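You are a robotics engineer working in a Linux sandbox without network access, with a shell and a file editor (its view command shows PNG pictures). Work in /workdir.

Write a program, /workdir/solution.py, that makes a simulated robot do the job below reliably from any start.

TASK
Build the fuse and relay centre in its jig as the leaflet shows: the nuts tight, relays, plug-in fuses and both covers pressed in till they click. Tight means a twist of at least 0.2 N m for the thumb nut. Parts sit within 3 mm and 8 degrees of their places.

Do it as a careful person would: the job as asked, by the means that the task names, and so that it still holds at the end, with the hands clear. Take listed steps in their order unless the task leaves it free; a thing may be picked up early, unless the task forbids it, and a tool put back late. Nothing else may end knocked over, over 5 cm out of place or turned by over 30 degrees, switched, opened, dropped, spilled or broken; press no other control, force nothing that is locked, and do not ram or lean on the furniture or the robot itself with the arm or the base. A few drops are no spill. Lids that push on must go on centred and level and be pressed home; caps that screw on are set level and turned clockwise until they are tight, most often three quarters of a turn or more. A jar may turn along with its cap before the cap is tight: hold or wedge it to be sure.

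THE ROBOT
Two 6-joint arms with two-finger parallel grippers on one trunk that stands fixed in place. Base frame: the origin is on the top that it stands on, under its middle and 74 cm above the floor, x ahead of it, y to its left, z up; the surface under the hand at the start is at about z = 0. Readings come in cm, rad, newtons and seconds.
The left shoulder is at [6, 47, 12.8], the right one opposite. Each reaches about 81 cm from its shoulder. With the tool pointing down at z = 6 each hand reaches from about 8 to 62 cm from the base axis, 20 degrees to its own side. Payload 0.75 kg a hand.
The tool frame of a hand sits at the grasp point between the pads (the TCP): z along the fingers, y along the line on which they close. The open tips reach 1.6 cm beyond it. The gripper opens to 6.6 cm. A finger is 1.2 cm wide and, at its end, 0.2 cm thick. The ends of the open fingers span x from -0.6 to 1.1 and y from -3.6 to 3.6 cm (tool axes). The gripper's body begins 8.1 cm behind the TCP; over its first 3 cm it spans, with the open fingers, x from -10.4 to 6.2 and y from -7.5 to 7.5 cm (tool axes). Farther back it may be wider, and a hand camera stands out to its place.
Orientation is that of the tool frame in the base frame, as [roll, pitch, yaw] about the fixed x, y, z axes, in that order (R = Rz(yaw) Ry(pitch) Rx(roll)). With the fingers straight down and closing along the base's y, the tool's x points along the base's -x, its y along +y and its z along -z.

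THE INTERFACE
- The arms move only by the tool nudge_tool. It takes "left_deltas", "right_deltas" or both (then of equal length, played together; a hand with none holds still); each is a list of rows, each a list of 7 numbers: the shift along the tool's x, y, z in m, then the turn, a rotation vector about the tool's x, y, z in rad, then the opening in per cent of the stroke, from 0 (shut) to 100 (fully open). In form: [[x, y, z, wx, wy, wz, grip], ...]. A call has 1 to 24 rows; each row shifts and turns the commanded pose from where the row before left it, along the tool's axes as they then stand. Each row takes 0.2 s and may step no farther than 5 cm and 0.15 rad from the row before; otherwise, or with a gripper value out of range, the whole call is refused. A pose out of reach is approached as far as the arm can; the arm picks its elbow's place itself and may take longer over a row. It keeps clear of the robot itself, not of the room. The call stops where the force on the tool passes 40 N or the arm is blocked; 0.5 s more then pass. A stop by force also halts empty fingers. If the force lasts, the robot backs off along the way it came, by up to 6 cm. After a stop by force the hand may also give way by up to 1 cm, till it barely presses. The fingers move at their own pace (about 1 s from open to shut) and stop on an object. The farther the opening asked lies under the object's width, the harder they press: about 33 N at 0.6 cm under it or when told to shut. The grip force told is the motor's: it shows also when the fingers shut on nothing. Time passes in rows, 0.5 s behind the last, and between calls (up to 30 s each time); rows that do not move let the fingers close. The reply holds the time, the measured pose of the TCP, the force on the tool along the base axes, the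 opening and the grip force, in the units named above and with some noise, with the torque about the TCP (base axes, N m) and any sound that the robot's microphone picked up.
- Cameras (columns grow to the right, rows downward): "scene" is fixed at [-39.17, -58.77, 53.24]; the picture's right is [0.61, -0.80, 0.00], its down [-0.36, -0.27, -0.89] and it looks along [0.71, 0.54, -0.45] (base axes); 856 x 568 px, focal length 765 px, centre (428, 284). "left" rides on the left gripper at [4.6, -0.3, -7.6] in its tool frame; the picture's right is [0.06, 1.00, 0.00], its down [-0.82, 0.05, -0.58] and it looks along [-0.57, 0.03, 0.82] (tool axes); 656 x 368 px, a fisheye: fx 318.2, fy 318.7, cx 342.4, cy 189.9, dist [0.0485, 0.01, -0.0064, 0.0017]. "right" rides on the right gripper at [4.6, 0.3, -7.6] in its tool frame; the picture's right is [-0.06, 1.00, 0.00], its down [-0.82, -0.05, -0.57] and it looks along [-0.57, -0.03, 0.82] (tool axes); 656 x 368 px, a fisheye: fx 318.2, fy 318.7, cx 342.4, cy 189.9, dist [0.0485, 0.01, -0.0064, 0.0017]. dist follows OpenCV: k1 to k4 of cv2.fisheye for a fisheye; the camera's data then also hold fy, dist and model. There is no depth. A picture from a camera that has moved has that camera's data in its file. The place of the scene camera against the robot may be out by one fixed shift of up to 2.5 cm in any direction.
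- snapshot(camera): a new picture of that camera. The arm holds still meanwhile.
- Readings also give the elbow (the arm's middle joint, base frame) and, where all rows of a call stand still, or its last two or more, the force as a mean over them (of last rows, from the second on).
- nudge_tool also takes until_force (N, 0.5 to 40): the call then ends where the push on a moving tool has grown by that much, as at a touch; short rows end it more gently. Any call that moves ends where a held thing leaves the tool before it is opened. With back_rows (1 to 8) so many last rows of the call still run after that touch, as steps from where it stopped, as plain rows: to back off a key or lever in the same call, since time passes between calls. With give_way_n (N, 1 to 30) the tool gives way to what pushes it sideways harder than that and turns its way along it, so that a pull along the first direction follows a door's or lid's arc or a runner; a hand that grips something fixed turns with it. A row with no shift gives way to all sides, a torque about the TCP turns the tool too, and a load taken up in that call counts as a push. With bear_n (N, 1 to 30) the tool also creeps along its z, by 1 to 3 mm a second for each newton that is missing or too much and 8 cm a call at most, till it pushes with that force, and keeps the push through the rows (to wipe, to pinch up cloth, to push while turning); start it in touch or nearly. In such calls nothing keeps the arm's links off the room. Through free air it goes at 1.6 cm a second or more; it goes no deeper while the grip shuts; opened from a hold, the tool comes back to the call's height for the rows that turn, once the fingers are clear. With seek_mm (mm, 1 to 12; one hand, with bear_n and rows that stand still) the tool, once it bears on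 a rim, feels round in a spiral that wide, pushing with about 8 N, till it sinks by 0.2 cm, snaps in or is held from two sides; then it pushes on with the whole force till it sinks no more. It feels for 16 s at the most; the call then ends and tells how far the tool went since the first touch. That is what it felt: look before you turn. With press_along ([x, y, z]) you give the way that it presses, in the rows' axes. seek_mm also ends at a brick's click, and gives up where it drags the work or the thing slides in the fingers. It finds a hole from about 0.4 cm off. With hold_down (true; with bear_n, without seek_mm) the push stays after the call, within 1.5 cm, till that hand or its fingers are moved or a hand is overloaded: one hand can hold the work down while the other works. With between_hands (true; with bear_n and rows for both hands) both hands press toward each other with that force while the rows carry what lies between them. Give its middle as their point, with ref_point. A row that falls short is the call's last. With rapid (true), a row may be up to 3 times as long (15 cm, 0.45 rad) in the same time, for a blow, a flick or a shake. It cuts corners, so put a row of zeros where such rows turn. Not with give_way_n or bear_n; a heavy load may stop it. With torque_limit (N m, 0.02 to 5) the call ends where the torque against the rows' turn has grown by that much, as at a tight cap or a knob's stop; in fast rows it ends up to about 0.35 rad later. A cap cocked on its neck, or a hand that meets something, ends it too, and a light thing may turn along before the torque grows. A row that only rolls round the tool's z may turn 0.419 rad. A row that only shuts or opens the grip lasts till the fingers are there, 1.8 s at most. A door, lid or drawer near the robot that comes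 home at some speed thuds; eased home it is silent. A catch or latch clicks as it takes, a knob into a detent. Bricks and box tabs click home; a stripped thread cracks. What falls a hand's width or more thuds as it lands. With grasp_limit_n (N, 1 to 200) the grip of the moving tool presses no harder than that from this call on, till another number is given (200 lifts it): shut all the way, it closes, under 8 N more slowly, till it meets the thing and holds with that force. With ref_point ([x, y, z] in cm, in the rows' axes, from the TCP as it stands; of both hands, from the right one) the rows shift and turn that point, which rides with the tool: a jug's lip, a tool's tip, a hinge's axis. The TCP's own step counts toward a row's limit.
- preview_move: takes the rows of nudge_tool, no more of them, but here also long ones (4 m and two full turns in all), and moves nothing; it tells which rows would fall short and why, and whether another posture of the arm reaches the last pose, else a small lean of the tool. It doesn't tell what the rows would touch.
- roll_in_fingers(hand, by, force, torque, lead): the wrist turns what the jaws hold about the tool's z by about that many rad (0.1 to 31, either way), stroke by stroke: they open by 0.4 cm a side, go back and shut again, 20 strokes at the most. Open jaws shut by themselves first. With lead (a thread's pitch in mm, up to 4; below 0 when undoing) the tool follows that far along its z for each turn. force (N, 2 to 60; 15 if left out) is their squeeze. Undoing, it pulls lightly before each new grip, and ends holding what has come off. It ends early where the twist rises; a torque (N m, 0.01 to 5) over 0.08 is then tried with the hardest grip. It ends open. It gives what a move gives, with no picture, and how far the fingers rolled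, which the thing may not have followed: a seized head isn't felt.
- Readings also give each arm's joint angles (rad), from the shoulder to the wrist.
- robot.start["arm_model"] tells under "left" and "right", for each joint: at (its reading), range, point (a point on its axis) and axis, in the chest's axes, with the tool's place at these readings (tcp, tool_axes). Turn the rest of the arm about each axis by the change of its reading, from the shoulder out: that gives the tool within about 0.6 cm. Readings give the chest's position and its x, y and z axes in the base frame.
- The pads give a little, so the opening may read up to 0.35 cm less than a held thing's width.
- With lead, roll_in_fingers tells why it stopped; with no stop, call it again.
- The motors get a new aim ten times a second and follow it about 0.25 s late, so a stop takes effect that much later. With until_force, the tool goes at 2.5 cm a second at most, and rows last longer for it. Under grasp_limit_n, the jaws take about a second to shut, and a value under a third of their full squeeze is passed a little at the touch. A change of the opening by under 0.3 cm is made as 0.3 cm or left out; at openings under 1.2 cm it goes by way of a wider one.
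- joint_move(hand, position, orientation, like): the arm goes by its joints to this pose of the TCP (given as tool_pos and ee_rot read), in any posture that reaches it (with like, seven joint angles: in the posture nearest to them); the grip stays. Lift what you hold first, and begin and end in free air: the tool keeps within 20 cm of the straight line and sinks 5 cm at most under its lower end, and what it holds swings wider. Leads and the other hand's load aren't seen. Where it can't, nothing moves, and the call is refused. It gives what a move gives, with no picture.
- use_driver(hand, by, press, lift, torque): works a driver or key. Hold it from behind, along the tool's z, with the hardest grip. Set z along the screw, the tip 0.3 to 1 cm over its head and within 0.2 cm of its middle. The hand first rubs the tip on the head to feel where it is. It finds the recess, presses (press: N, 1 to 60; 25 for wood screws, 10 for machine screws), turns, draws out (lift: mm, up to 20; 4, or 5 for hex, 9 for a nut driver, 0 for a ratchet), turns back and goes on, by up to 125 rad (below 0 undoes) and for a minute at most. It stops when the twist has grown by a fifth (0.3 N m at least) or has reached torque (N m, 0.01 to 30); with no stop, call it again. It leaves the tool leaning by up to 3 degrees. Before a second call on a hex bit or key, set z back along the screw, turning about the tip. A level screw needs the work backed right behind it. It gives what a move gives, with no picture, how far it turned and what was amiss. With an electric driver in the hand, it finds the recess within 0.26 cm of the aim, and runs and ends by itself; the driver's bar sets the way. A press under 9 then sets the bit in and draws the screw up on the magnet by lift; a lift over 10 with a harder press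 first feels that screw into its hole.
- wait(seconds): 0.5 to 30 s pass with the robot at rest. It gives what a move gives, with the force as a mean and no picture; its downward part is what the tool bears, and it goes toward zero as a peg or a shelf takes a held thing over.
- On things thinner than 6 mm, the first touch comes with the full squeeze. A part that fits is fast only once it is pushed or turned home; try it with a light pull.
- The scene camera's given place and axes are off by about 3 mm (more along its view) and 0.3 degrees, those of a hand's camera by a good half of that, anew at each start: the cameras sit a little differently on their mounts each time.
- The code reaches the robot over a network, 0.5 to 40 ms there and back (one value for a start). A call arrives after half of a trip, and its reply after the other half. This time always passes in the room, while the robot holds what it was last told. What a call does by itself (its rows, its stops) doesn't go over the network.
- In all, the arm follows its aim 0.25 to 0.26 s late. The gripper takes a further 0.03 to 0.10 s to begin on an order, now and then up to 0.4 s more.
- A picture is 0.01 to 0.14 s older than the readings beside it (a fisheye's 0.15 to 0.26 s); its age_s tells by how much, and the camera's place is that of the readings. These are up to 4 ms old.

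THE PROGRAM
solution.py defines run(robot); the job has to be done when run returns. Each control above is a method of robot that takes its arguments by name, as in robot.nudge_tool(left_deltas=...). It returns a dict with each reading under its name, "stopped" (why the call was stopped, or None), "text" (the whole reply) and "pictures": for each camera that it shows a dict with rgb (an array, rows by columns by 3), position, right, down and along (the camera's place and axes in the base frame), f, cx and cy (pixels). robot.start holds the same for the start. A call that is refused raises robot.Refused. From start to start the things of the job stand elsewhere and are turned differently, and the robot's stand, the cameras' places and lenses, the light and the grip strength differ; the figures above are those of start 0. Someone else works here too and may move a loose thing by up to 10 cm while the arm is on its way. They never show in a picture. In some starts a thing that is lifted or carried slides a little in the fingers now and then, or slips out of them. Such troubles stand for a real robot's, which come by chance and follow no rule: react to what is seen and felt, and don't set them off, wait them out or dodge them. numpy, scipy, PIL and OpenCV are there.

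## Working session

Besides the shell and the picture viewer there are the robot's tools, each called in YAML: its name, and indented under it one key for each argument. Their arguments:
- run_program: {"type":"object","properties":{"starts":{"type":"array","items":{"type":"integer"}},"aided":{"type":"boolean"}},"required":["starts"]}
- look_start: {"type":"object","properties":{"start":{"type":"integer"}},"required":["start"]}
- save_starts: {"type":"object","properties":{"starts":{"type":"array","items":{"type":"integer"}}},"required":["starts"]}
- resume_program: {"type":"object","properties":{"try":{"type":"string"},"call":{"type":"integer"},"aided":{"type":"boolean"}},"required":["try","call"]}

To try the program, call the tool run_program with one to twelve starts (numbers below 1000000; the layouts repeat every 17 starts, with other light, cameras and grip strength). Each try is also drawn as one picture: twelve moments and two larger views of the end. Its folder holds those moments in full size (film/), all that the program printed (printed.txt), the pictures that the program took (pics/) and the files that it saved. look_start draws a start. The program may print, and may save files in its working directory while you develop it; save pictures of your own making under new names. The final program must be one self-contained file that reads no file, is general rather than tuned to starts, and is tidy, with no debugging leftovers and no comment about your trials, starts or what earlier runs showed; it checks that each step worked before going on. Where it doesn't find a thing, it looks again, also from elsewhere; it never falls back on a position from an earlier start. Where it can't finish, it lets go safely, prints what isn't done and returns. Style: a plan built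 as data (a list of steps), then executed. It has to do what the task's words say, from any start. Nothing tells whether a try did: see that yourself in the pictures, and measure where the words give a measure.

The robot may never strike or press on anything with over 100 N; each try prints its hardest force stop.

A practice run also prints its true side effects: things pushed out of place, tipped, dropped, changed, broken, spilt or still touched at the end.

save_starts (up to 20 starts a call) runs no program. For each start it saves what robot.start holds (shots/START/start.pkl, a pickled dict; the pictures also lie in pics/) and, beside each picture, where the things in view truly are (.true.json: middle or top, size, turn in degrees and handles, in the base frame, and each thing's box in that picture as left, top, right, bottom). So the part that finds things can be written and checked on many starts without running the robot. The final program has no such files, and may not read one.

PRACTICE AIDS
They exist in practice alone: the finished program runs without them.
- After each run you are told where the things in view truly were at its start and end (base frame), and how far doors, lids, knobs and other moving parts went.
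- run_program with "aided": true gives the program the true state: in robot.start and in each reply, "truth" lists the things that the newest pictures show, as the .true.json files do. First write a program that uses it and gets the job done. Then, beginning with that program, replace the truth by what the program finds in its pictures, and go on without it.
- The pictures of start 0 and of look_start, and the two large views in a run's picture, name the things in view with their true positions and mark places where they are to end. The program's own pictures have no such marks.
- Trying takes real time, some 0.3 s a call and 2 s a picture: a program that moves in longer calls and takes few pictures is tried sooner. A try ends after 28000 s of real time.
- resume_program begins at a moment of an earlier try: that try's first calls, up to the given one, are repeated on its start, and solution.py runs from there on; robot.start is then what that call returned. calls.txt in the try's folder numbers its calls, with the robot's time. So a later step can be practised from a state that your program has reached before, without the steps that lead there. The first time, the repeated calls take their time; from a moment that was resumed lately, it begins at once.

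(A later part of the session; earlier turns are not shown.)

```bash
cd /workdir; cat src/80_skills.py
```

```text
# ---------------------------------------------------------------- taking and putting

def squeezed(in_hand, grip, core):
    """A part's pose in the hand once the pads have squared and centred it."""
    axis, middle = in_hand[:3, :3] @ grip.pose[:3, 1], apply(in_hand, core)
    turn = unit(np.cross(axis, (0, 1, 0))) * angle_between(axis, (0, 1, 0))
    return from_twist([middle[0], 0.0, middle[2], *turn]) @ shift(*-middle) @ in_hand


def glance(bench, arm, part, pose):
    """Fits a part, whose pose is nearly known, in one picture from where the hand stands."""
    spread = (0.25, 0.25, 0.08, 0.02, 0.02, 0.06)
    view, hiders = arm.look(), bench.hiders(apply(pose, part.kind.core), part)
    fits = [refit([view], part.kind, pose, hiders, spread, lengths)
            for lengths in ((0.8, 0.5, 0.3, 0.15, 0.08), (0.3, 0.15, 0.08))]
    return max(fits, key=lambda fit: fit.score)


def come_down(bench, part, take):
    """Brings the fingers down to a part, by a last look at it; gives the tool's pose there."""
    arm, hover = take.arm, raised(take.tool, HOVER)
    openings = np.linspace(min(FULL_OPENING, max(5.0, take.opening + 2.0)), take.opening, 5)
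    q = arm.kin.inverse(hover)
    arm.grip = next((wide for wide in openings if bench.room(arm, q, wide, bench.things())[0] > 0.2), take.opening)
    bench.travel(arm, hover)
    seen, part.known = glance(bench, arm, part, take.pose), False
    log("   last look %.2f (was %.2f) seen %.0f" % (seen.score, part.score, seen.seen), (seen.pose - take.pose)[:3, 3].round(2))  # DEV
    if seen.score > part.kind.faint_score:
        part.pose = seen.pose
    elif part.lost_at is not None and norm(part.core - part.lost_at) < 0.5:
        part.pose = take.pose
    else:
        part.lost_at = part.core
        raise Trouble("it is no longer where it was")
    tool = part.pose @ inv(take.pose) @ take.tool
    arm.set_grip(take.opening)
    along_pads = unit(UP - tool[2, 1] * tool[:3, 1])
    arm.lower(tool, (2.2, 1.5, 0.9), way_up=along_pads)
    arm.lower(tool, (0.4, 0.0), free=False, way_up=along_pads)
    log("   at grip", arm.miss(tool).round(2), arm.force)  # DEV
    if norm(arm.miss(tool)) > 0.6:
        raise Trouble("the fingers did not get down to it")
    return tool


def push(bench, part, hold, way):
    """Slides a part over the table, ahead of the shut fingertips or between the fingers."""
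    arm = hold.arm
    with bench.trying(hold.tool):
        tool = shift(*way) @ come_down(bench, part, hold)
        arm.set_grip(0.0)
        arm.move(shift(*0.3 * unit(way)) @ tool, 0.7, free=False)
    log("   pushed", hold.opening, arm.opening, arm.miss(tool).round(2), arm.force)  # DEV
    arm.set_grip(hold.opening)
    arm.move(shift(*-0.3 * unit(way)) @ arm.tool, free=False)
    arm.rise(HOVER)
    part.pose = shift(*way) @ part.pose


def draw_out(arm, tray):
    """Rocks the held part out of a tray's pocket, where it may be wedged, till the tray is seen to stay behind."""
    start, part = arm.tool, arm.held
    lifted, middle = raised(start, 1.0), shift(*part.core + UP)
    for angle in (0.11, 0.17, 0.23):
        turns = [about(side * angle) for about in (rot_y, rot_x, rot_z) for side in (1, -1)]
        for turn in [UPRIGHT, *turns, UPRIGHT]:
            arm.move(middle @ turn @ inv(middle) @ lifted, free=False)
        arm.rise(1.5)
        view = arm.look()
        fit = refit_thing([view], tray, [Thing(part.shape, view.tool @ arm.in_hand).bodies])
        log("   tray %.2f" % fit.score, arm.force, to_twist(inv(tray.pose) @ fit.pose).round(2))  # DEV
        if fit.score > 0.42:
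            tray.pose = fit.pose
            return
    arm.move(start, 0.7, free=False)
    let_go(arm, arm.hold.opening)
    raise Trouble("it is stuck in its tray")


def pick(bench, part, take):
    """Takes a part and lifts it."""
    arm = take.arm
    with bench.trying(take.tool):
        come_down(bench, part, take)
        arm.set_grip(max(0.0, take.grip.width - 1.0))
        log("   shut", arm.opening, take.grip.width)  # DEV
        if not -0.45 < arm.opening - take.grip.width < 0.3:
            arm.set_grip(take.opening)
            raise Trouble("the fingers missed it")
        arm.held, arm.hold, part.handled = part, take, True
        arm.in_hand = arm.as_taken = squeezed(inv(arm.tool) @ part.pose, take.grip, part.kind.core)
        tray = pocket_holder(part.pose, bench.fixtures)
        if tray:
            draw_out(arm, tray)
        arm.rise(HOVER)
        if not see_in_hand(arm, arm.look(), part.shape):
            raise Trouble("it does not lie in the fingers as planned")


def still_holds(arm):
    return arm.opening > arm.hold.grip.width - 0.5


def see_in_hand(arm, view, shape):
    """Finds where the held part lies between the fingers; that it has slid far is believed only on clear evidence."""
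    kind, pose = arm.held.kind, view.tool @ arm.as_taken
    if not still_holds(arm):
        raise Trouble("it slipped out of the fingers")
    frame = view.tool @ shift(*apply(arm.as_taken, kind.core))

    def fitted(slide):
        start = frame @ slide @ inv(frame) @ pose
        return fit_shape([view], shape, start, frame, (0.2, 0.05, 0.15, 0.01, 0.04, 0.015), (10, 6, 4, 3))

    fit = fitted(np.eye(4))
    shifts = [(0.0, 0.0)] if fit.score > 0.7 * kind.clear_score else itertools.product((-0.4, 0.0, 0.4), (0.0, 0.5))
    others = [fitted(shift(x, 0.0, z) @ rot_y(turn)) for x, z in shifts for turn in (-0.25, 0.0, 0.25)]
    better = [other for other in others if other.score > 1.35 * fit.score and other.seen > 0.8 * fit.seen]
    fit = max([fit] + better, key=lambda fit: fit.score)
    log("   in hand %.2f seen %.0f" % (fit.score, fit.seen), to_twist(inv(frame) @ fit.pose @ inv(pose) @ frame).round(3))  # DEV
    if fit.score > 0.5 * kind.clear_score:
        arm.in_hand = inv(view.tool) @ fit.pose
    return fit.score > 0.5 * kind.clear_score


def let_go(arm, opening):
    part, arm.held = arm.held, None
    part.pose = arm.tool @ arm.in_hand
    arm.set_grip(opening)
    arm.rise(HOVER)


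def set_down(bench, put):
    """Lays the held part on the table and sees whether it stayed as it was laid."""
    arm, part = put.arm, put.arm.held
    with bench.trying(put.tool):
        bench.travel(arm, raised(put.tool, HOVER))
        see_in_hand(arm, arm.look(), part.shape)
        tool = put.pose @ inv(arm.in_hand)
        tool = raised(tool, max(0.0, 0.08 - apply(tool, hand_points(arm.opening))[:, 2].min()))
        arm.lower(tool, (1.6, 0.8))
        arm.lower(tool, (0.3, 0.0), free=False)
    log("   put down", arm.miss(tool).round(2), arm.force)  # DEV
    let_go(arm, put.opening + 0.8)
    arm.set_grip(FULL_OPENING)
    seen = glance(bench, arm, part, make_pose(put.pose, (*part.pose[:2, 3], put.pose[2, 3])))
    log("   lies %.2f" % seen.score)  # DEV
    part.pose, part.score, part.known = seen.pose, seen.score, seen.score > part.kind.clear_score


# ---------------------------------------------------------------- fitting parts to the box

# The twist that a tight nut bears, in N m, and the openings at which the fingers hold it and clear it.
NUT_TWIST, NUT_HELD, NUT_FREE = 0.2, 1.6, 3.5


def see_box(bench, view, *hiders):
    """The box's pose as one picture has it."""
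    hiders = [*hiders, *(part.bodies for part in bench.parts if part.fitted and part.shape.opaque)]
    fit = fit_box(view, bench.box.pose, hiders=hiders)
    if fit.score < 0.45:
        fit = max(fit, fit_box(view, bench.box.pose, True, hiders), key=lambda fit: fit.score)
    log("   box %.2f seen %.0f" % (fit.score, fit.seen), to_twist(inv(bench.box.pose) @ fit.pose).round(3))  # DEV
    return fit.pose if fit.score > 0.3 else bench.box.pose


def aim_at_box(bench, arm, place):
    """From a picture with the part in the hand: the tool's pose that brings the part to a place in the box."""
    view = arm.look()
    if not see_in_hand(arm, view, arm.held.kind.on_box):
        raise Trouble("it does not lie in the fingers as planned")
    held = Thing(arm.held.shape, view.tool @ arm.in_hand)
    goal = see_box(bench, view, *[held.bodies] * held.shape.opaque) @ place @ inv(arm.in_hand)
    hand = apply(bench.box.pose @ place @ inv(arm.in_hand), hand_points(arm.opening))
    if arm.kin.inverse(goal) is None or clearance(bench.things(), hand) < -0.1:
        raise Trouble("it has slid too far in the fingers")
    return goal


def enter(arm, goal, foot, step):
    """Lowers the held part onto its studs or into its pocket, by feel if need be; tells whether it went in."""
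    arm.lower(goal, step.entry + np.array([0.15, -0.1, -0.35, -0.6]), free=False)
    left = -arm.miss(goal, foot)[2]
    log("   entered", arm.miss(goal, foot).round(2), arm.force)  # DEV
    if left < step.entry - 0.3 and not step.snug:
        arm.lower(goal, [height for height in (0.5, 0.0, -0.25) if height < step.entry - 0.7], free=False)
        return True
    arm.feel_for_hole(6.0, 0.3)
    log("   felt", arm.miss(goal, foot).round(2), arm.force, arm.reply["stopped"], arm.sounds)  # DEV
    return -arm.miss(goal, foot)[2] < step.entry - 0.15 and norm(arm.miss(goal, foot)[:2]) < 0.6


def seat(bench, step, put):
    """Brings the held part into its place and lets go of it."""
    arm, part = put.arm, put.arm.held
    place = inv(bench.box.pose) @ put.pose
    aside = shift(*bench.box.pose[:3, 1] * step.aside)
    bench.travel(arm, aside @ raised(put.tool, step.entry + 4.0))
    bench.sounds.clear()
    goal = aim_at_box(bench, arm, place)
    arm.lower(aside @ goal, step.entry + np.array([2.6, 1.6]))
    for leeway in (0.2, 0.2, 0.3, 0.3, 0.3):
        arm.lower(goal, step.entry + np.array([1.1, 0.7, 0.4]))
        goal, foot = aim_at_box(bench, arm, place), apply(arm.in_hand, part.shape.low * UP)
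        log("   over its place", arm.miss(raised(goal, step.entry), foot).round(2), (to_twist(goal @ inv(arm.tool))[3:] / DEG).round(1))  # DEV
        if norm(arm.miss(goal, foot)[:2]) < leeway and (enter(arm, goal, foot, step) or bench.heard_click):
            break
        arm.rise(step.entry + 1.7 + arm.miss(goal, foot)[2])
    else:
        raise Trouble("it does not go in")
    log("   seated", arm.miss(goal, foot).round(2), arm.force)  # DEV
    let_go(arm, put.opening)
    part.pose, part.fitted = bench.box.pose @ step.place, True


def over_box(bench, arm, point, yaws):
    """Brings the fingers upright over a point of the box; gives the tool's pose that has their tips on it."""
    tools = [tool_down(point, yaw) @ shift(z=-TIP[2]) for yaw in yaws]
    reached = [(tool, arm.reach(bench.box.pose @ tool)) for tool in tools]
    costs = [arm.effort(q) - min(0.0, bench.room(arm, q, arm.grip, bench.fixtures)[0]) if q is not None else 99.0
             for _, q in reached]
    tool = tools[int(np.argmin(costs))]
    bench.travel(arm, raised(bench.box.pose @ tool, HOVER))
    return see_box(bench, arm.look()) @ tool


def press(bench, arm, part, step):
    """Presses on a part with the fingertips, harder and harder till it clicks."""
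    if bench.heard_click:
        return
    arm = nearest_arm(bench, part.core, arm, 54)
    arm.grip = part.kind.grips[0].width - 1.1
    top = apply(step.place, part.shape.high * UP) + step.travel * UP
    tool = over_box(bench, arm, top, (0.5 * math.pi, -0.5 * math.pi)) @ shift(-TIP[0] / 2)
    arm.lower(tool, (2.2, 1.5, 0.9, 0.5, 0.2))
    arm.move(raised(tool, -0.35), 0.2, free=False)
    touching = arm.aim
    log("   touch", arm.miss(tool).round(2), arm.force)  # DEV
    with contextlib.suppress(Stopped):
        force = 0
        while not bench.heard_click and force < 80:
            force += 7 if arm.force[2] < 30 else min(20 + 8 * part.troubles, 36)
            arm.bear_down(touching, force)
            log("   press", force, arm.miss(tool).round(2), arm.force, arm.sounds)  # DEV
        arm.bear_down(touching, 0)
    log("   pressed", arm.miss(tool).round(2), arm.force, arm.sounds, arm.reply["stopped"])  # DEV
    home = bench.heard_click or (part.troubles > 2 and arm.miss(tool)[2] > step.travel - 0.2)
    arm.rise(HOVER)
    if not home:
        part.troubles += 1
        raise Trouble("it did not click")


def spin_down(arm, tool):
    """Turns a nut by strokes of the wrist, about the hand's own axis, till it meets resistance."""
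    arm.lower(tool, (2.2, 1.5, 0.9, 0.4, 0.0))
    arm.hang(tool[:3, 3])
    log("   at nut", arm.miss(tool).round(2), arm.force, arm.q[5].round(2))  # DEV
    for _ in range(16):
        arm.roll(-2.3 - arm.aim[5])
        if arm.miss(tool)[2] < -0.15:
            arm.rise(arm.miss(tool)[2])
            arm.hang(tool[:3, 3])
        arm.set_grip(NUT_HELD)
        if arm.opening < 2.1:
            raise Trouble("the nut is not on its stud")
        try:
            arm.roll(4.6, torque_limit=0.3)
        except Stopped as stop:
            log("   stop", _, (tool - arm.tool)[:3, 3].round(2), arm.force, arm.torque, stop)  # DEV
            if "torque" not in str(stop):
                raise
            return arm.set_grip(NUT_FREE)
        log("   stroke", _, (tool - arm.tool)[:3, 3].round(2), arm.force, arm.torque[2], arm.opening)  # DEV
        arm.set_grip(NUT_FREE)


def twist_on(arm, tool):
    """Takes a nut anew in the middle of the pads and turns it on in small steps; gives the twist that it bore."""
    tool = tool @ rot_z(heading((inv(tool) @ arm.tool)[:, 0])) @ shift(-TIP[0], 0.0, 0.2)
    arm.rise(1.2)
    arm.lower(tool, (0.9, 0.4, 0.0))
    arm.hang(tool[:3, 3])
    arm.set_grip(NUT_HELD)
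    log("   regrip", arm.miss(tool).round(2), arm.force, arm.opening)  # DEV
    twists = [0.0]
    while len(twists) < 12 and min(twists[-2:]) < 1.7 * NUT_TWIST and arm.opening > 2.25:
        arm.roll(0.06)
        twists.append(arm.torque[2])
    log("   twists", np.array(twists), arm.miss(tool).round(2), arm.force, arm.opening)  # DEV
    arm.set_grip(NUT_FREE)
    return max(map(min, zip(twists, twists[1:])), default=0.0)


def tighten(bench, arm, part, step):
    """Turns a nut down and tight. The twist is read with the wrist's friction in it, so more is asked for."""
    arm.grip, stud = NUT_FREE, step.place[:3, 3]
    toward = heading(apply(bench.box.pose, stud) - arm.kin.shoulder) - heading(bench.box.pose[:, 0])
    tool = over_box(bench, arm, stud + 0.4 * UP, [toward])
    spin_down(arm, tool)
    twist = twist_on(arm, tool)
    arm.rise(HOVER)
    if twist < (1.6 if part.troubles < 3 else 1.35) * NUT_TWIST:
        part.troubles += 1
        raise Trouble("the nut is not tight")


def measure(bench, views, part, step):
    """How a part sits against its place: its shift, the angle that it is off by, and how well it was seen."""
    goal = bench.box.pose @ step.place
    hiders, anchored = bench.hiders(goal[:3, 3], part), [copy.copy(view) for view in views]
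    for view in anchored:
        view.pose = bench.box.pose @ inv(see_box(bench, view)) @ view.pose
    spread, reaches = (0.15, 0.15, 0.25, 0.05, 0.05, 0.05), reaches_for(views, goal[:3, 3], (0.35, 0.2, 0.12, 0.08))
    starts = [raised(goal, height) for height in {0.0, step.travel}]
    fit = max((fit_shape(anchored, part.kind.on_box, start, shift(*start[:3, 3]), spread, reaches, hiders)
               for start in starts), key=lambda fit: fit.score)
    gap = (fit.pose - goal)[:3, 3]
    log("   measure", step.name, gap.round(2), "angle %.1f score %.2f seen %.0f" % (turn_between(part.kind, fit.pose, goal) / DEG, fit.score, fit.seen))  # DEV
    return gap, turn_between(part.kind, fit.pose, goal), fit.score
```

```bash
cd /workdir; cat src/90_job.py
```

```text
# ---------------------------------------------------------------- the job

# One part: where it ends in the box's frame, what finishes it and how far down that takes it, how far above
# where it is let go it first meets the box, whether its fit is so snug that the way in has to be felt for,
# and how far to the left it comes down so as to pass its neighbour.
Step = namedtuple("Step", "name kind hand place finish travel entry snug aside", defaults=[False, 0.0])


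def crosswise(x, y, z):
    return shift(x, y, z) @ rot_z(math.pi / 2)


ROWS = (("far", ROW), ("near", -ROW))
# For each column of pockets: how high a plug's middle is when it is home, and the plugs of the far and the near row.
PLUGS = [(3.68, POWER_RELAY, POWER_RELAY), (3.68, MICRO_RELAY, MICRO_RELAY),
         (3.45, FUSE_20, FUSE_30), (3.45, FUSE_40, FUSE_20), (3.45, FUSE_30, FUSE_60)]
PLAN = [
    Step("busbar", BUSBAR, "left", crosswise(0.0, STUD_COLUMNS[0], 4.82), None, 0.0, 1.6),
    *(Step(kind.name, kind, "left", crosswise(x, 8.65, 4.7), None, 0.0, 1.36)
      for kind, (_, x) in zip((STRIP_150, STRIP_100), ROWS)),
    *(Step(f"thumb nut {column + 1}, {row} row", NUT, "left", crosswise(x, y, 5.6), tighten, 0.7, 0.47)
      for column, y in enumerate(STUD_COLUMNS) for row, x in ROWS),
    *(Step(f"{kind.name}, {row} row", kind, "right", crosswise(x, y, z), press, 0.5, 0.35, snug=True)
      for (z, *kinds), y in zip(PLUGS, POCKET_COLUMNS) for kind, (row, x) in zip(kinds, ROWS)),
    Step("stud cover", STUD_COVER, "left", shift(0.0, 8.585, LEDGE + 2.42), press, 0.12, 0.58),
    Step("socket cover", SOCKET_COVER, "right", shift(0.0, -5.535, LEDGE + 1.85), press, 0.12, 0.65, aside=-0.6),
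]
NEEDED = Counter(step.kind for step in PLAN)


def locate(bench, arm, kind):
    """A loose part of a kind, seen from close by; what is not where it was is looked for nearby, then everywhere."""
    def urgency(part):
        return bench.box.near(part.core, 0.1), part.handled, part.known, -norm(part.core - arm.kin.shoulder)

    for surveys in range(3):
        if surveys == 2:
            bench.false_spots = []
        if surveys:
            survey(bench, look_elsewhere(bench) if surveys > 1 else ())
        for _ in range(12):
            part = max(bench.loose(kind), key=urgency, default=None)
            if part is None:
                break
            if part.known or examine(bench, arm, part):
                return part
            bench.parts.remove(part)
            bench.false_spots.append((kind, part.core))
            search(bench, arm, kind, part.core)
    raise Trouble("it was not found")


def slide_out(bench, arm, part):
    """Slides a part that the fingers cannot get at into the open; tells whether that was done."""
    arm, things = nearest_arm(bench, part.core, arm), bench.things(part)
    for ways in [] if best_takes(bench, arm, part, things) else ways_out(bench, arm, part, things):
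        planned = plan_push(bench, arm, part, ways, things)
        if planned:
            log("  push", part.kind.name, planned[1].round(1))  # DEV
            push(bench, part, *planned)
            return True
    return False


def make_room(bench, arm, part, goal):
    """Lays aside the loose part that lies nearest to a part or to its goal."""
    others = [other for other in bench.parts if other is not part and not other.fitted]
    for other in sorted(others, key=lambda other: other.bodies.distance(np.array([part.core, goal[:3, 3]])).min())[:3]:
        if examine(bench, arm, other):
            mover, things = nearest_arm(bench, other.core, arm), bench.things(other)
            move = lay_aside(bench, mover, other.kind, best_takes(bench, mover, other, things), things)
            if move:
                pick(bench, other, move.take)
                return set_down(bench, move.put)
    raise Trouble("there is no way to take it")


def fetch(bench, step):
    """Gets a part into the hand that fits it; gives the hold by which it goes in."""
    arm, goal = bench.arms[step.hand], raised(bench.box.pose @ step.place, step.travel)
    for attempt in range(6):
        part = locate(bench, arm, step.kind)
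        move = plan_move(bench, part, goal, arm, bench.things(part))
        if move is None or (move.cost > NO_BETTER and attempt == 4):
            if not slide_out(bench, arm, part):
                make_room(bench, arm, part, goal)
            continue
        log("  move", move.final, move.take.arm.hand, "cost %.2f" % move.cost, "tilts %.0f %.0f" % tuple(angle_between(h.tool[:3, 2], -UP) / DEG for h in move[1:3]), "width", move.take.grip.width, move.put.tool[:3, 3].round(1))  # DEV
        pick(bench, part, move.take)
        if move.final:
            return move.put
        set_down(bench, move.put)
        part.known &= move.cost < TURNED_OVER
    raise Trouble("there is no way to take it")


def recover(bench):
    """Brings both hands into free air, empty, and looks for what has fallen."""
    reply = bench.robot.wait(seconds=0.5)
    for arm in bench.arms.values():
        arm.read(reply)
        fallen = arm.held if arm.held and not still_holds(arm) else None
        if fallen:
            arm.held = None
            bench.parts.remove(fallen)
            arm.set_grip(arm.hold.opening)
        if not arm.held and arm.opening > arm.grip + 0.3:
            arm.set_grip(min(FULL_OPENING, arm.opening + 0.8))
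        if arm.tool[2, 3] < 12:
            arm.rise(HOVER)
        if arm.held:
            move = lay_aside(bench, arm, arm.held.kind, {arm.hold.grip: arm.hold}, bench.things())
            if move is None:
                raise Trouble("there is no place to lay it down")
            set_down(bench, move.put)
        if fallen:
            search(bench, arm, fallen.kind, arm.tool[:3, 3])
            if bench.lacks(fallen.kind):
                survey(bench)


def sits_right(bench, views, part, step, height):
    gap, angle, score = measure(bench, views, part, step)
    in_place = norm(gap[:2]) < 0.35 and -0.3 < gap[2] < height + 0.3 and angle < 12 * DEG
    return in_place and score > 0.6 * part.kind.clear_score


def check(bench, arm, part, step, height):
    """Whether a part sits in its place, at most so high; a picture that says no is checked from elsewhere."""
    arm.set_grip(FULL_OPENING)
    views = [arm.look()]
    while not sits_right(bench, views, part, step, height):
        if len(views) == 3:
            return False
        views.append(look_closely(bench, arm, part.core, 12 + 2 * part.shape.radius, views, part))
    return True


def carry_out(bench, step):
    """Does one step; after a mishap the hands are freed and it is taken up again, now and then with a new survey."""
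    arm, part, reason = bench.arms[step.hand], None, None
    for attempt in range(14):
        try:
            if attempt:
                recover(bench)
            if part is None or not part.fitted:
                if attempt in (4, 9):
                    survey(bench)
                put = fetch(bench, step)
                part = arm.held
                seat(bench, step, put)
            part.fitted = check(bench, arm, part, step, step.travel)
            if not part.fitted:
                raise Trouble("it does not sit in its place")
            if step.finish:
                step.finish(bench, arm, part, step)
            return
        except bench.mishaps as mishap:
            reason = mishap
            print(f"Setback at {step.name}: {mishap}")
            log("  TROUBLE", step.name, mishap, *[__import__("traceback").format_exc()] * isinstance(mishap, ValueError))  # DEV
    raise Trouble(f"{step.name}: {reason}")


def get_ready(bench):
    if bench.box: return  # DEV
    for _ in range(3):
        try:
            unfold(bench)
            return survey(bench, calibrate_arms(bench))
        except bench.mishaps as mishap:
            reason = mishap
            log("  TROUBLE", "start", mishap)  # DEV
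    raise Trouble(f"the first look round: {reason}")


def run(robot):
    bench, done = Bench(robot), []
    try:
        get_ready(bench)
        for step in PLAN:
            if step.name in done or skipped(step): continue  # DEV
            checkpoint(bench, done, step)  # DEV
            carry_out(bench, step)
            done.append(step.name)
    except Trouble as trouble:
        log("STOPPED", trouble); print("STOPPED", trouble)  # DEV
        print(f"Stopped at {trouble}. Not done:", "; ".join(step.name for step in PLAN if step.name not in done))
    checkpoint(bench, done, None)  # DEV
    with contextlib.suppress(*bench.mishaps):
        recover(bench)
        for arm in bench.arms.values():
            bench.park(arm)
```

```bash
cd /workdir; ls runs | tail -14; ls runs/050_start209 | head; cat runs/050_start209/printed.txt; head -c 1500 runs/050_start209/calls.txt; wc -l runs/050_start209/calls.txt; cat tmp/way.py; cat exp/dev.py; cat exp/rec.py; cat exp/fix.py
```

```text
049_start135
049_start136
050_start198
050_start199
050_start200
050_start201
050_start202
050_start203
050_start204
050_start205
050_start206
050_start207
050_start208
050_start209
calls.txt
film
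film.png
pics
printed.txt
solution.py
Setback at 30 A fuse, far row: something is in the way
Setback at 30 A fuse, far row: something is in the way
Setback at 30 A fuse, far row: something is in the way
1 0.8 s joint_move
2 1.9 s nudge_tool
3 4.9 s nudge_tool
4 5.6 s joint_move
5 6.8 s nudge_tool
6 9.5 s nudge_tool
7 13.4 s nudge_tool
8 14.4 s wait
9 14.4 s snapshot
10 16.4 s nudge_tool
11 17.4 s wait
12 17.5 s snapshot
13 19.7 s nudge_tool
14 20.7 s wait
15 20.7 s snapshot
16 22.8 s nudge_tool
17 23.8 s wait
18 23.9 s snapshot
19 26.4 s nudge_tool
20 27.5 s wait
21 27.5 s snapshot
22 30.7 s nudge_tool
23 31.7 s wait
24 31.7 s snapshot
25 37.1 s nudge_tool
26 40.9 s nudge_tool
27 41.9 s wait
28 41.9 s snapshot
29 48.9 s nudge_tool
30 52.6 s nudge_tool
31 53.7 s wait
32 53.7 s snapshot
33 55.7 s nudge_tool
34 56.7 s wait
35 56.7 s snapshot
36 59.0 s nudge_tool
37 60.0 s wait
38 60.1 s snapshot
39 62.1 s nudge_tool
40 63.2 s wait
41 63.2 s snapshot
42 65.8 s nudge_tool
43 66.8 s wait
44 66.8 s snapshot
45 70.0 s nudge_tool
46 71.0 s wait
47 71.1 s snapshot
48 76.4 s nudge_tool
49 80.2 s nudge_tool
50 81.2 s wait
51 81.2 s snapshot
52 86.8 s nudge_tool
53 87.8 s wait
54 87.9 s snapshot
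55 90.2 s nudge_tool
56 91.3 s wait
57 91.3 s snapshot
58 93.7 s nudge_tool
59 94.7 s wait
60 94.7 s snapshot
61 96.3 s nudge_tool
62 97.3 s wait
63 97.4 s snapshot
64 102.8 s nudge_tool
65 105.3 s nudge_tool
66 106.3 s wait
67 106.4 s snapshot
68 108.3 s nudge_tool
69 109.4 s wait
70 109.4 s snapshot
71 111.2 s nudge_tool
72 112.2 s wait
73 112.2 s snapshot
74 113.8 s nudge_tool
75 114.8 s wait
76 114.9 s snapshot
77 118.2 s nudge_tool
78 119.3 s wait
79 119.3 s snapshot
80 124.7 s nudge_tool
811682 runs/050_start209/calls.txt
import sys,re,glob; sys.path.insert(0,'/workdir/dev')
from util import *
for d in sorted(glob.glob('/workdir/runs/04[3-9]_*'))+['/workdir/runs/036_start13']:
    try: T=open(d+'/log.txt').read().splitlines()
    except FileNotFoundError: continue
    hits=[i for i,l in enumerate(T) if 'in the way' in l]
    if not hits: continue
    L={l[0]:l for l in load(d) if not l[1].startswith('note')}
    for i in hits:
        n=int(T[i].split()[0]); print(d[-14:],T[i][:44].strip(),'| before:',T[i-1][:24].strip())
        h='left' if 'left_deltas' in L[n][2] else 'right'
        out=[]
        for k in range(n-4,n+2):
            _,name,kw,rep,dt=L[k]
            if h+'_tool_pos' in rep:
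                rows=kw.get(h+'_deltas',[])
                out.append('%s%d z%.2f f%.0f'%(name[0],len(rows),rep[h+'_tool_pos'][2],rep[h+'_ft_force'][2]))
        print('      ',' ; '.join(out))
import re, io, glob, json
np.set_printoptions(precision=3,suppress=True,linewidth=200)
_R=[None]; SKIP=[]
def log(*a):
    r=_R[0]; line=' '.join(str(x) for x in a); r.txt.write('%4d %s\n'%(r.n,line)); r.txt.flush()
    if 'TROUBLE' in line: r.nt=r.__dict__.get('nt',0)+1
def _names():
    G=globals(); N={}
    for n,v in G.items():
        if isinstance(v,(Kind,Shape)) or isinstance(v,type) and v.__module__==__name__: N[id(v)]=('g',n)
        if isinstance(v,Kind):
            N[id(v.shape)]=('s',n)
            for i,g in enumerate(v.grips): N[id(g)]=('grip',n,i)
    return N
class _P(pickle.Pickler):
    def persistent_id(s,o): return ('robot',) if isinstance(o,Rec) else ('hold',) if isinstance(o,Hold) else s.N.get(id(o))
class _U(pickle.Unpickler):
    def persistent_load(s,k):
        G=globals()
        return _R[0] if k[0]=='robot' else None if k[0]=='hold' else G[k[1]] if k[0]=='g' else G[k[1]].shape if k[0]=='s' else G[k[1]].grips[k[2]]
def _key(rep): return '%.1f_%.2f_%.2f_%.2f'%(rep['time'],rep['left_tool_pos'][0],rep['right_tool_pos'][1],rep['right_tool_pos'][0])
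def checkpoint(bench,done,step):
    r=bench.robot; rep=r.wait(seconds=0.5)
    for a in bench.arms.values(): a.read(rep); a.reply=None
    os.makedirs('ck',exist_ok=True)
    with open(f'ck/{r.n}.pk','wb') as f:
        p=_P(f); p.N=_names(); p.dump((bench,done,r.n))
    open('/workdir/data/ck_index.txt','a').write(f'{_key(rep)} {os.path.abspath(f"ck/{r.n}.pk")}\n')
    log('CKPT',step.name if step else 'end','t=%.0f cpu=%.0f real=%.0f'%(rep['time'],time.process_time(),time.time()-r.t0))
def resumed(r):
    if r.start['time']<1: return Bench(r),[]
    idx=[l.split() for l in open('/workdir/data/ck_index.txt')]; k=np.array([float(x) for x in _key(r.start).split('_')])
    path=min(idx[::-1],key=lambda e: np.abs((np.array([float(x) for x in e[0].split('_')])-k)*[.1,1,1,1]).sum())[1]
    path=globals().get('CK',path)
    bench,done,r.n=_U(open(path,'rb')).load(); log('resumed',path)
    class S0: start=pickle.load(open('/workdir/shots/0/start.pkl','rb'))
    upgrade(bench,S0)
    for a in bench.arms.values():
        a.read(r.start)
        if 'CK' in globals(): a.lose_aim()
    return bench,list(done)
def upgrade(bench,r):
    fresh=Bench(r)
    for h,a in bench.arms.items(): a.__dict__={**vars(fresh.arms[h]),**vars(a)}
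    bench.sounds=[]
    for a in bench.arms.values(): a.sounds=bench.sounds
    for p in bench.parts: p.__dict__={**vars(Part(p.kind,p.pose)),**vars(p)}
    bench.__dict__={**vars(fresh),**vars(bench)}
    return bench
def skipped(step): return any(re.search(s,step.name) for s in SKIP)
_run=run
def run(robot):
    _R[0]=r=Rec(robot,True); r.txt=open('log.txt','w')
    try: _run(r)
    finally: print('END troubles',r.__dict__.get('nt',0),'t=%.0f calls=%d cpu=%.0f real=%.0f'%(r.last['time'],r.n,time.process_time(),time.time()-r.t0))
import pickle, time, os, sys
class Rec:
    """dev wrapper: logs each call and reply (pictures as jpg/png refs)"""
    def __init__(s, robot, keep=False):
        s.r=robot; s.Refused=robot.Refused; s.start=s.start0=s.last=robot.start; s.n=0; s.keep=keep
        s.f=open('log.pkl','wb'); s.dump('start',{},robot.start,0); s.t0=time.time()
    def dump(s,name,kw,rep,dt):
        rep=dict(rep); pics={}
        for c,p in rep.get('pictures',{}).items():
            p=dict(p); rgb=p.pop('rgb')
            if s.keep or name=='start':
                os.makedirs('im',exist_ok=True)
                p['file']=f'im/{s.n:04d}_{c}.png'; cv2.imwrite(p['file'],rgb[:,:,::-1],[cv2.IMWRITE_PNG_COMPRESSION,1])
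            pics[c]=p
        rep['pictures']=pics
        pickle.dump((s.n,name,kw,rep,dt),s.f); s.f.flush()
    def note(s,what,**kw):
        pickle.dump((s.n,'note:'+what,kw,{},0),s.f); s.f.flush()
    def __getattr__(s,name):
        def call(**kw):
            t=time.time()
            if s.n>globals().get('LIMIT',10**9): raise SystemExit('limit')
            try: rep=getattr(s.r,name)(**kw)
            except s.Refused as e:
                s.n+=1; s.dump(name,kw,{'refused':str(e)},time.time()-t); raise
            s.n+=1; s.last=rep if 'time' in rep else s.last; s.dump(name,kw,rep,time.time()-t)
            return rep
        return call
LIMIT=3200
```

```bash
cd /workdir; cat src/70_bench.py
```

```text
# ---------------------------------------------------------------- the bench and the ways over it

class Bench:
    """What stands on the table, and how an arm gets about among it."""

    def __init__(self, robot):
        self.robot, self.sounds = robot, []
        self.arms = {hand: Arm(robot, hand, self.sounds) for hand in ("left", "right")}
        self.box, self.chance = None, np.random.default_rng(0)
        self.parts, self.false_spots, self.setbacks = [], [], []
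        self.fixtures = [Thing(POLE, np.eye(4))]
        self.fixtures += [Thing(ARM_BASE, shift(*arm.kin.shoulder[:2])) for arm in self.arms.values()]
        self.unknown = [Thing(FAR_SIDE, np.eye(4))]

    @property
    def mishaps(self):
        """What may end a step early; pictures that leave nothing to fit give a ValueError."""
        return Trouble, self.robot.Refused, ValueError

    @property
    def heard_click(self):
        """Whether anything has clicked since the last part was brought to the box."""
        return any("snap" in sound or "click" in sound for sound in self.sounds)

    def things(self, *but):
        but += tuple(arm.held for arm in self.arms.values())
        return [thing for thing in [self.box, *self.fixtures, *self.unknown, *self.parts] if thing and thing not in but]

    def hiders(self, point, *but):
        """What may stand between a camera and this point."""
        return [thing.bodies for thing in self.things(*but)
                if thing.shape.opaque and thing.near(point, 8 + thing.shape.high[2])]

    def loose(self, kind):
        return [part for part in self.parts if part.kind is kind and not part.fitted]

    def lacks(self, kind):
        """How many parts of a kind have not been found."""
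        return NEEDED[kind] - sum(part.kind is kind for part in self.parts)

    def setbacks_at(self, tool):
        """How often taking or laying down has failed with the hand about like this."""
        return sum(norm(tool[:3, 3] - other[:3, 3]) < 1.2 and np.trace(tool[:3, :3].T @ other[:3, :3]) > 2.85
                   for other in self.setbacks)

    @contextlib.contextmanager
    def trying(self, tool):
        self.setbacks.append(tool)
        yield
        self.setbacks.pop()

    def room(self, arm, q, opening, things, loaded=False):
        """How much room the hand and the forearm have to spare: among things, and over the table."""
        frames = arm.kin.frames(q)
        points, margins = hand_points(opening), HAND_MARGINS
        if loaded:
            load = apply(arm.in_hand, arm.held.kind.points)
            points, margins = np.vstack([points, load]), np.concatenate([margins, np.full(len(load), 0.15)])
        points = np.vstack([apply(frames[-1], points), np.linspace(frames[2][:3, 3], frames[4][:3, 3], 9)])
        margins = np.concatenate([margins, np.full(9, 4.5)])
        return min(clearance(things, points, margins), arm.off_base(q, opening)), float(np.min(points[:, 2] - margins))

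    def way(self, arm, goal):
        """The lowest way to these joint angles that keeps clear of everything, or else the roomiest."""
        things, start = self.things(), arm.joints
        opening = arm.opening if arm.held else max(arm.opening, arm.grip)

        def room(q):
            return min(self.room(arm, q, opening, things, bool(arm.held)))

        def lifted(q, angle):
            return q - (0.0, min(angle, max(0.0, q[1] + 1.0)), 0.0, 0.0, 0.0, 0.0)

        def unfolded(q, angle):
            return q - (0.0, 0.3 * angle, angle, 0.0, -min(angle, max(0.0, 1.9 - q[4])), 0.0)

        def tucked(q):
            return np.array([q[0], -0.3, 1.6, q[3], q[4], q[5]])

        ways = [[start, goal]]
        for angle in (0.07, 0.15, 0.25, 0.4, 0.6):
            ends = [[lifted(q, angle), *([unfolded(q, 1.5 * angle)] if q[2] > 2.0 else [])] for q in (start, goal)]
            ways += [[start, a, b, goal] for a in ends[0] for b in ends[1]]
        ways += [[start, by(start, 0.2), tucked(start), tucked(goal), by(goal, 0.2), goal] for by in (lifted, unfolded)]
        first, last = room(start), room(goal)
        least, best = 2.4, None
        for stops in ways:
            path = [q for a, b in zip(stops, stops[1:]) for q in arm.swing(a, b)]
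            probes = [q for a, b in zip([start] + path, path) for q in ((a + b) / 2, b)]
            tips = np.array([arm.kin.forward(q)[:3, 3] for q in [start] + probes])
            gone = np.cumsum(np.linalg.norm(np.diff(tips, axis=0), axis=1) + 0.2)
            wanted = np.minimum(np.minimum(first + 0.15 * gone, last + 0.15 * (gone[-1] - gone)) - 0.4, 2.5)
            short = 0.0
            for q, want in zip(probes, wanted):
                spare = room(q)
                short = max(short, want - spare, 9.0 * (spare < min(first, last, 0.0) - 0.3))
                if short > least - 0.2:
                    break
            else:
                least, best = short, path
            if least < 0.2:
                break
        if best is None:
            raise Trouble("no free way")
        return best

    def travel(self, arm, pose):
        goal = arm.kin.inverse(pose)
        if goal is None:
            raise Trouble("out of reach")
        for other in self.arms.values():
            if other is not arm and other.tool[1, 3] * other.side < 45 and pose[1, 3] * arm.side < 45:
                self.park(other)
        if not arm.aim_known:
            arm.aim_anew()
        if not arm.held and arm.grip < arm.opening - 0.5 and arm.off_base(goal, arm.opening) < 3:
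            arm.set_grip(arm.grip)
        arm.follow(self.way(arm, goal))

    def park(self, arm):
        self.travel(arm, tool_down((28.0, 52.0 * arm.side, 24.0)))
```

```bash
cd /workdir; ls -la runs/050_start209/calls.txt runs/050_start208/calls.txt; wc -l runs/050_start*/calls.txt; tail -5 runs/050_start209/calls.txt | cut -c1-300; awk '{print $4}' runs/050_start209/calls.txt | sort | uniq -c | sort -rn | head; df -h /workdir | tail -1
```

```text
-rw-r--r-- 1 agent agent 37563 Jan  1  1970 runs/050_start208/calls.txt
-rw-r--r-- 1 agent agent 38204 Jan  1  1970 runs/050_start209/calls.txt
  1539 runs/050_start198/calls.txt
  1721 runs/050_start199/calls.txt
  1559 runs/050_start200/calls.txt
  1482 runs/050_start201/calls.txt
  1709 runs/050_start202/calls.txt
  1665 runs/050_start203/calls.txt
  1597 runs/050_start204/calls.txt
  1553 runs/050_start205/calls.txt
  1638 runs/050_start206/calls.txt
  1518 runs/050_start207/calls.txt
  1656 runs/050_start208/calls.txt
  1682 runs/050_start209/calls.txt
 19319 total
1678 2179.9 s nudge_tool
1679 2181.1 s nudge_tool
1680 2182.1 s wait
1681 2182.8 s nudge_tool
1682 2187.0 s nudge_tool
   1186 nudge_tool
    240 wait
    236 snapshot
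     20 joint_move
/dev/vda        252G   16G   66G  20% /
```

```bash
cd /workdir; export OMP_NUM_THREADS=1 OPENBLAS_NUM_THREADS=1; timeout 500 python3 tmp/way.py 2>&1 | head -50; cat dev/build.py; cat dev/verify.py
```

```text
ns/043_start23 493   TROUBLE thumb nut 2, far row somethin | before: 491    over its place [
       n1 z8.51 f2 ; w0 z8.46 f-1 ; n1 z9.73 f-3 ; n1 z9.75 f1 ; w0 z9.65 f1
ns/043_start23 1105   TROUBLE 20 A fuse, far row something | before: 1102    felt [-0.02  0.4
       n12 z6.49 f8 ; j0 z6.49 f2 ; n2 z8.22 f-5 ; n1 z7.94 f2 ; n1 z7.93 f14 ; w0 z7.93 f13
ns/043_start24 299   TROUBLE thumb nut 1, far row somethin | before: 297    over its place [
       n1 z8.39 f-3 ; w0 z8.44 f-2 ; n1 z9.67 f-3 ; n1 z9.68 f-1 ; w0 z9.57 f-1
ns/043_start25 1332   TROUBLE 30 A fuse, far row something | before: 1329    last look 0.66 (
       w0 z4.41 f-2 ; n1 z4.39 f-3 ; n1 z4.20 f2 ; n1 z3.95 f1 ; w0 z3.96 f1
ns/043_start33 1090   TROUBLE micro relay, far row somethin | before: 1086    over its place [
       n2 z6.72 f-10 ; n2 z5.76 f-6 ; n1 z5.75 f-7 ; n1 z6.49 f0 ; w0 z6.51 f-0
ns/043_start33 1172   TROUBLE micro relay, near row somethi | before: 1170    last look 0.45 (
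       n9 z5.72 f-2 ; w0 z5.66 f-1 ; n1 z5.66 f1 ; n1 z5.19 f0 ; w0 z5.22 f-0
/044_start1011 470   TROUBLE thumb nut 1, near row somethi | before: 466    last look 0.48 (
       n1 z4.71 f1 ; n1 z4.08 f3 ; n1 z3.68 f8 ; n1 z3.66 f19 ; w0 z3.66 f20
/045_start1019 888   TROUBLE power relay, near row somethi | before: 885    over its place [
       w0 z6.78 f2 ; n1 z7.26 f-4 ; n1 z7.22 f-2 ; n1 z7.16 f11 ; w0 z7.15 f10
/045_start1021 1676   TROUBLE stud cover something is in th | before: 1672    last look 0.57 (
       n1 z11.91 f1 ; n1 z10.90 f-1 ; n1 z10.49 f12 ; n1 z10.48 f15 ; w0 z10.48 f14
/045_start1021 1692   TROUBLE stud cover something is in th | before: 1688    last look 0.66 (
       n1 z11.73 f0 ; n1 z10.78 f3 ; n1 z10.48 f14 ; n1 z10.41 f16 ; w0 z10.36 f18
/045_start1021 1802   TROUBLE socket cover something is in | before: 1798    last look 0.57 (
       n1 z10.30 f1 ; n1 z9.51 f2 ; n1 z9.02 f6 ; n1 z8.98 f18 ; w0 z8.98 f17
/045_start1021 1818   TROUBLE socket cover something is in | before: 1814    last look 0.64 (
       n1 z10.48 f-2 ; n1 z9.65 f3 ; n1 z9.02 f8 ; n1 z8.97 f20 ; w0 z8.97 f19
/045_start1021 1833   TROUBLE socket cover something is in | before: 1829    last look 0.55 (
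       n1 z10.46 f-0 ; n1 z9.56 f3 ; n1 z9.03 f10 ; n1 z9.00 f16 ; w0 z9.00 f17
/045_start1021 1927   TROUBLE socket cover something is in | before: 1923    last look 0.63 (
       n1 z10.52 f-2 ; n1 z9.55 f2 ; n1 z9.03 f9 ; n1 z8.98 f19 ; w0 z8.98 f20
/045_start1021 1962   TROUBLE socket cover something is in | before: 1958    last look 0.57 (
       n1 z10.48 f0 ; n1 z9.49 f4 ; n1 z8.98 f12 ; n1 z8.95 f19 ; w0 z8.95 f20
/045_start1022 1829   TROUBLE socket cover something is in | before: 1825    last look 0.59 (
       n1 z11.27 f-2 ; n1 z10.24 f3 ; n1 z9.99 f7 ; n1 z9.95 f19 ; w0 z9.95 f18
/045_start1025 1499   TROUBLE 30 A fuse, far row something | before: 1496    last look 0.89 (
       w0 z4.11 f0 ; n1 z4.11 f-0 ; n1 z3.33 f5 ; n1 z3.30 f12 ; w0 z3.30 f12
/045_start1025 1513   TROUBLE 30 A fuse, far row something | before: 1510    last look 0.66 (
       w0 z4.85 f-0 ; n1 z4.88 f1 ; n1 z4.17 f-1 ; n1 z4.06 f17 ; w0 z4.05 f18
/045_start1025 1716   TROUBLE 30 A fuse, far row something | before: 1712    last look 0.71 (
       n1 z4.50 f2 ; n1 z4.26 f-0 ; n1 z3.71 f14 ; n1 z3.71 f20 ; w0 z3.71 f20
/045_start1025 1731   TROUBLE 30 A fuse, far row something | before: 1728    last look 0.39 (
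       w0 z4.86 f0 ; n1 z4.87 f0 ; n1 z4.09 f2 ; n1 z3.94 f17 ; w0 z3.58 f13
/045_start1025 1824   TROUBLE 30 A fuse, far row something | before: 1820    last look 0.62 (
       n1 z4.93 f0 ; n1 z3.92 f3 ; n1 z3.49 f11 ; n1 z3.48 f21 ; w0 z3.48 f22
/045_start1027 1806   TROUBLE stud cover something is in th | before: 1802    last look 0.57 (
       n1 z11.83 f1 ; n1 z11.40 f2 ; n1 z10.81 f5 ; n1 z10.76 f18 ; w0 z10.76 f18
/045_start1027 1821   TROUBLE stud cover something is in th | before: 1817    last look 0.60 (
       n1 z11.99 f0 ; n1 z11.20 f2 ; n1 z10.75 f8 ; n1 z10.75 f18 ; w0 z10.74 f19
/045_start1027 1837   TROUBLE stud cover something is in th | before: 1833    last look 0.61 (
       n1 z10.98 f-1 ; n1 z10.27 f-0 ; n1 z9.90 f14 ; n1 z9.88 f18 ; w0 z9.88 f18
ns/036_start13 1306   TROUBLE 30 A fuse, near row something | before: 1303    last look 0.01 (
       w0 z3.65 f2 ; n1 z3.62 f1 ; n1 z3.26 f4 ; n1 z2.99 f8 ; w0 z2.97 f9
"""python3 dev/build.py [final | exp/a.py ...]: lines ending in '# DEV' are dropped from the final build"""
import sys,glob
parts=sorted(glob.glob('/workdir/src/*.py'))
src='\n\n'.join(open(p).read().rstrip('\n')+'\n' for p in parts)
clean=''.join(l for l in src.splitlines(True) if not l.rstrip().endswith('# DEV'))
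open('/workdir/dev/sol.py','w').write(src+'\n\ndef log(*a): pass\n')
src=src.replace('bench, done = Bench(robot), []','bench, done = resumed(robot)')
txt=clean if sys.argv[1:]==['final'] else src+''.join('\n\n'+open(e).read() for e in sys.argv[1:])
open('/workdir/solution.py','w').write(txt)
compile(txt,'solution.py','exec'); print(len(txt.splitlines()),'lines')

import dis,builtins,types
G={'__name__':'chk'}; exec(compile(txt,'solution.py','exec'),G); used=set()
def walk(c):
    for i in dis.get_instructions(c):
        if i.opname in('LOAD_GLOBAL','LOAD_NAME'):
            used.add(i.argval)
            if i.opname=='LOAD_GLOBAL' and i.argval not in G and not hasattr(builtins,i.argval): print('UNDEFINED',i.argval,'in',c.co_name)
    for k in c.co_consts:
        if isinstance(k,types.CodeType): walk(k)
walk(compile(txt,'solution.py','exec'))
if sys.argv[1:]==['final']: print('unused:',[n for n in G if n not in used and not n.startswith('__') and n!='run'])
"""python3 dev/verify.py RUN: for final-build runs; rectified box before the covers (tmp/e2.png) and last pictures (tmp/e3.png)"""
import sys,glob,json,re,os,cv2,runpy,numpy as np
G=runpy.run_path('/workdir/old/final_048.py'); globals().update({k:v for k,v in G.items() if not k.startswith('__')})
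def gam(im,g): return np.uint8(255*(im/255.)**g)
def load(f):
    d=json.load(open(f[:-4]+'.json')); d['rgb']=cv2.imread(f)[:,:,::-1]; return View(d)
T,U=[],[]
for d in sorted(glob.glob(f'/workdir/runs/{sys.argv[1]}_*')):
    fs=sorted((f for f in glob.glob(d+'/pics/*.png') if 'scene' not in f),key=lambda f:int(os.path.basename(f).split('_')[0]))
    hands=''.join('L' if 'left' in f else 'r' for f in fs)
    m=max(re.finditer('r+',hands),key=lambda m:m.end()-m.start()); ends=[x.end() for x in re.finditer('r+(?=LLLLL)',hands)]
    k=[e for e in ends if e>=m.end()][0]-1
    v=load(fs[k]); fit=search_box(v)
    g=level_grid((-6,6),(-15,15),5.0,0.072); P=apply(fit.pose,g)
    im=np.clip(sample(v.image,v.project(P)),0,255).astype(np.uint8)
    im=gam(np.ascontiguousarray(im[::-1,::-1,::-1]),0.7); cv2.putText(im,d.split('start')[1],(2,12),0,0.45,(0,255,255)); T.append(im)
    u=gam(cv2.resize(cv2.imread(fs[-1]),(426,239),interpolation=cv2.INTER_AREA),0.8); cv2.putText(u,d.split('start')[1],(2,14),0,0.55,(0,255,255),2); U.append(u)
    print(d[-3:],len(fs),hands[k+1:],'%.2f'%fit.score)
for name,A in (('e2',T),('e3',U)):
    while len(A)%3: A.append(A[0]*0)
    cv2.imwrite(f'/workdir/tmp/{name}.png',np.vstack([np.hstack(A[i:i+3]) for i in range(0,len(A),3)]))
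W=[]
for d in sorted(glob.glob(f'/workdir/runs/{sys.argv[1]}_*')):
    fs=sorted((f for f in glob.glob(d+'/pics/*.png') if 'scene' not in f),key=lambda f:int(os.path.basename(f).split('_')[0]))
    hands=''.join('L' if 'left' in f else 'r' for f in fs)
    m=max(re.finditer('L+',hands),key=lambda m:m.end()-m.start())
    u=gam(cv2.resize(cv2.imread(fs[m.end()-1]),(426,239),interpolation=cv2.INTER_AREA),0.8); cv2.putText(u,d.split('start')[1],(2,14),0,0.55,(0,255,255),2); W.append(u)
while len(W)%3: W.append(W[0]*0)
cv2.imwrite('/workdir/tmp/e4.png',np.vstack([np.hstack(W[i:i+3]) for i in range(0,len(W),3)]))
```

```bash
cd /workdir; export OMP_NUM_THREADS=1 OPENBLAS_NUM_THREADS=1; python3 dev/build.py exp/rec.py exp/dev.py exp/fix.py
```

```text
2595 lines
```

run_program:
  starts: [209]
  aided: true

```text
start 209: the program ran to its end; ended at 2150 s after 1627 calls; force stops 2, the hardest at 40 N; side effects: none; picture: runs/051_start209/film.png
truly, at the start (base frame, cm): copper busbar middle [48.2, 30.6, 0.7], turned 135.0 degrees; strip fuse middle [25.6, 26.5, 1.7], turned -23.0 degrees; strip fuse middle [16.7, 19.6, 0.7], turned -3.0 degrees; power relay middle [14.4, 8.5, 1.3], turned -39.0 degrees; power relay middle [23.5, -39.7, 1.3], turned 144.0 degrees; micro relay middle [16.9, 0.5, 0.8], turned -72.0 degrees; micro relay middle [43.9, 8.0, 0.8], turned 28.0 degrees; plug-in fuse middle [12.3, -7.7, 0.5], turned -65.0 degrees; plug-in fuse middle [15.6, -25.4, 0.5], turned 105.0 degrees; plug-in fuse middle [46.9, -39.8, 0.5], turned -68.0 degrees; plug-in fuse middle [20.6, -15.3, 0.5], turned -45.0 degrees; plug-in fuse middle [43.7, -9.5, 0.5], turned 63.0 degrees; plug-in fuse middle [39.3, -2.3, 1.0], turned 0.0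 degrees; thumb nut middle [36.8, 55.2, 1.1], turned 180.0 degrees; thumb nut middle [20.1, 50.7, 1.1], turned 113.0 degrees; thumb nut middle [11.6, 30.1, 1.1], turned -75.0 degrees
truly, at the end (base frame, cm): copper busbar middle [30.4, 14.1, 4.7], turned -90.0 degrees; strip fuse middle [33.0, 11.5, 4.6], turned -90.0 degrees; strip fuse middle [28.0, 11.6, 4.6], turned -90.0 degrees; power relay middle [27.9, 3.2, 3.7], turned -90.0 degrees; power relay middle [33.1, 3.2, 3.7], turned -90.0 degrees; micro relay middle [33.2, -1.0, 3.7], turned -90.0 degrees; micro relay middle [28.0, -1.0, 3.7], turned -90.0 degrees; plug-in fuse middle [27.9, -6.7, 3.4], turned -90.0 degrees; plug-in fuse middle [33.1, -4.1, 3.5], turned -90.0 degrees; plug-in fuse middle [33.1, -9.3, 3.4], turned -90.0 degrees; plug-in fuse middle [27.9, -4.1, 3.4], turned -90.0 degrees; plug-in fuse middle [33.1, -6.7, 3.4], turned -90.0 degrees; plug-in fuse middle [27.9, -9.3, 3.4], turned -90.0 degrees; thumb nut middle [27.9, 9.0, 5.5], turned -41.0 degrees; thumb nut middle [33.1, 14.1, 5.5], turned -125.0 degrees; thumb nut middle [27.9, 14.1, 5.5], turned -156.0 degrees
END troubles 0 t=2150 calls=1627 cpu=99 real=3132
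```

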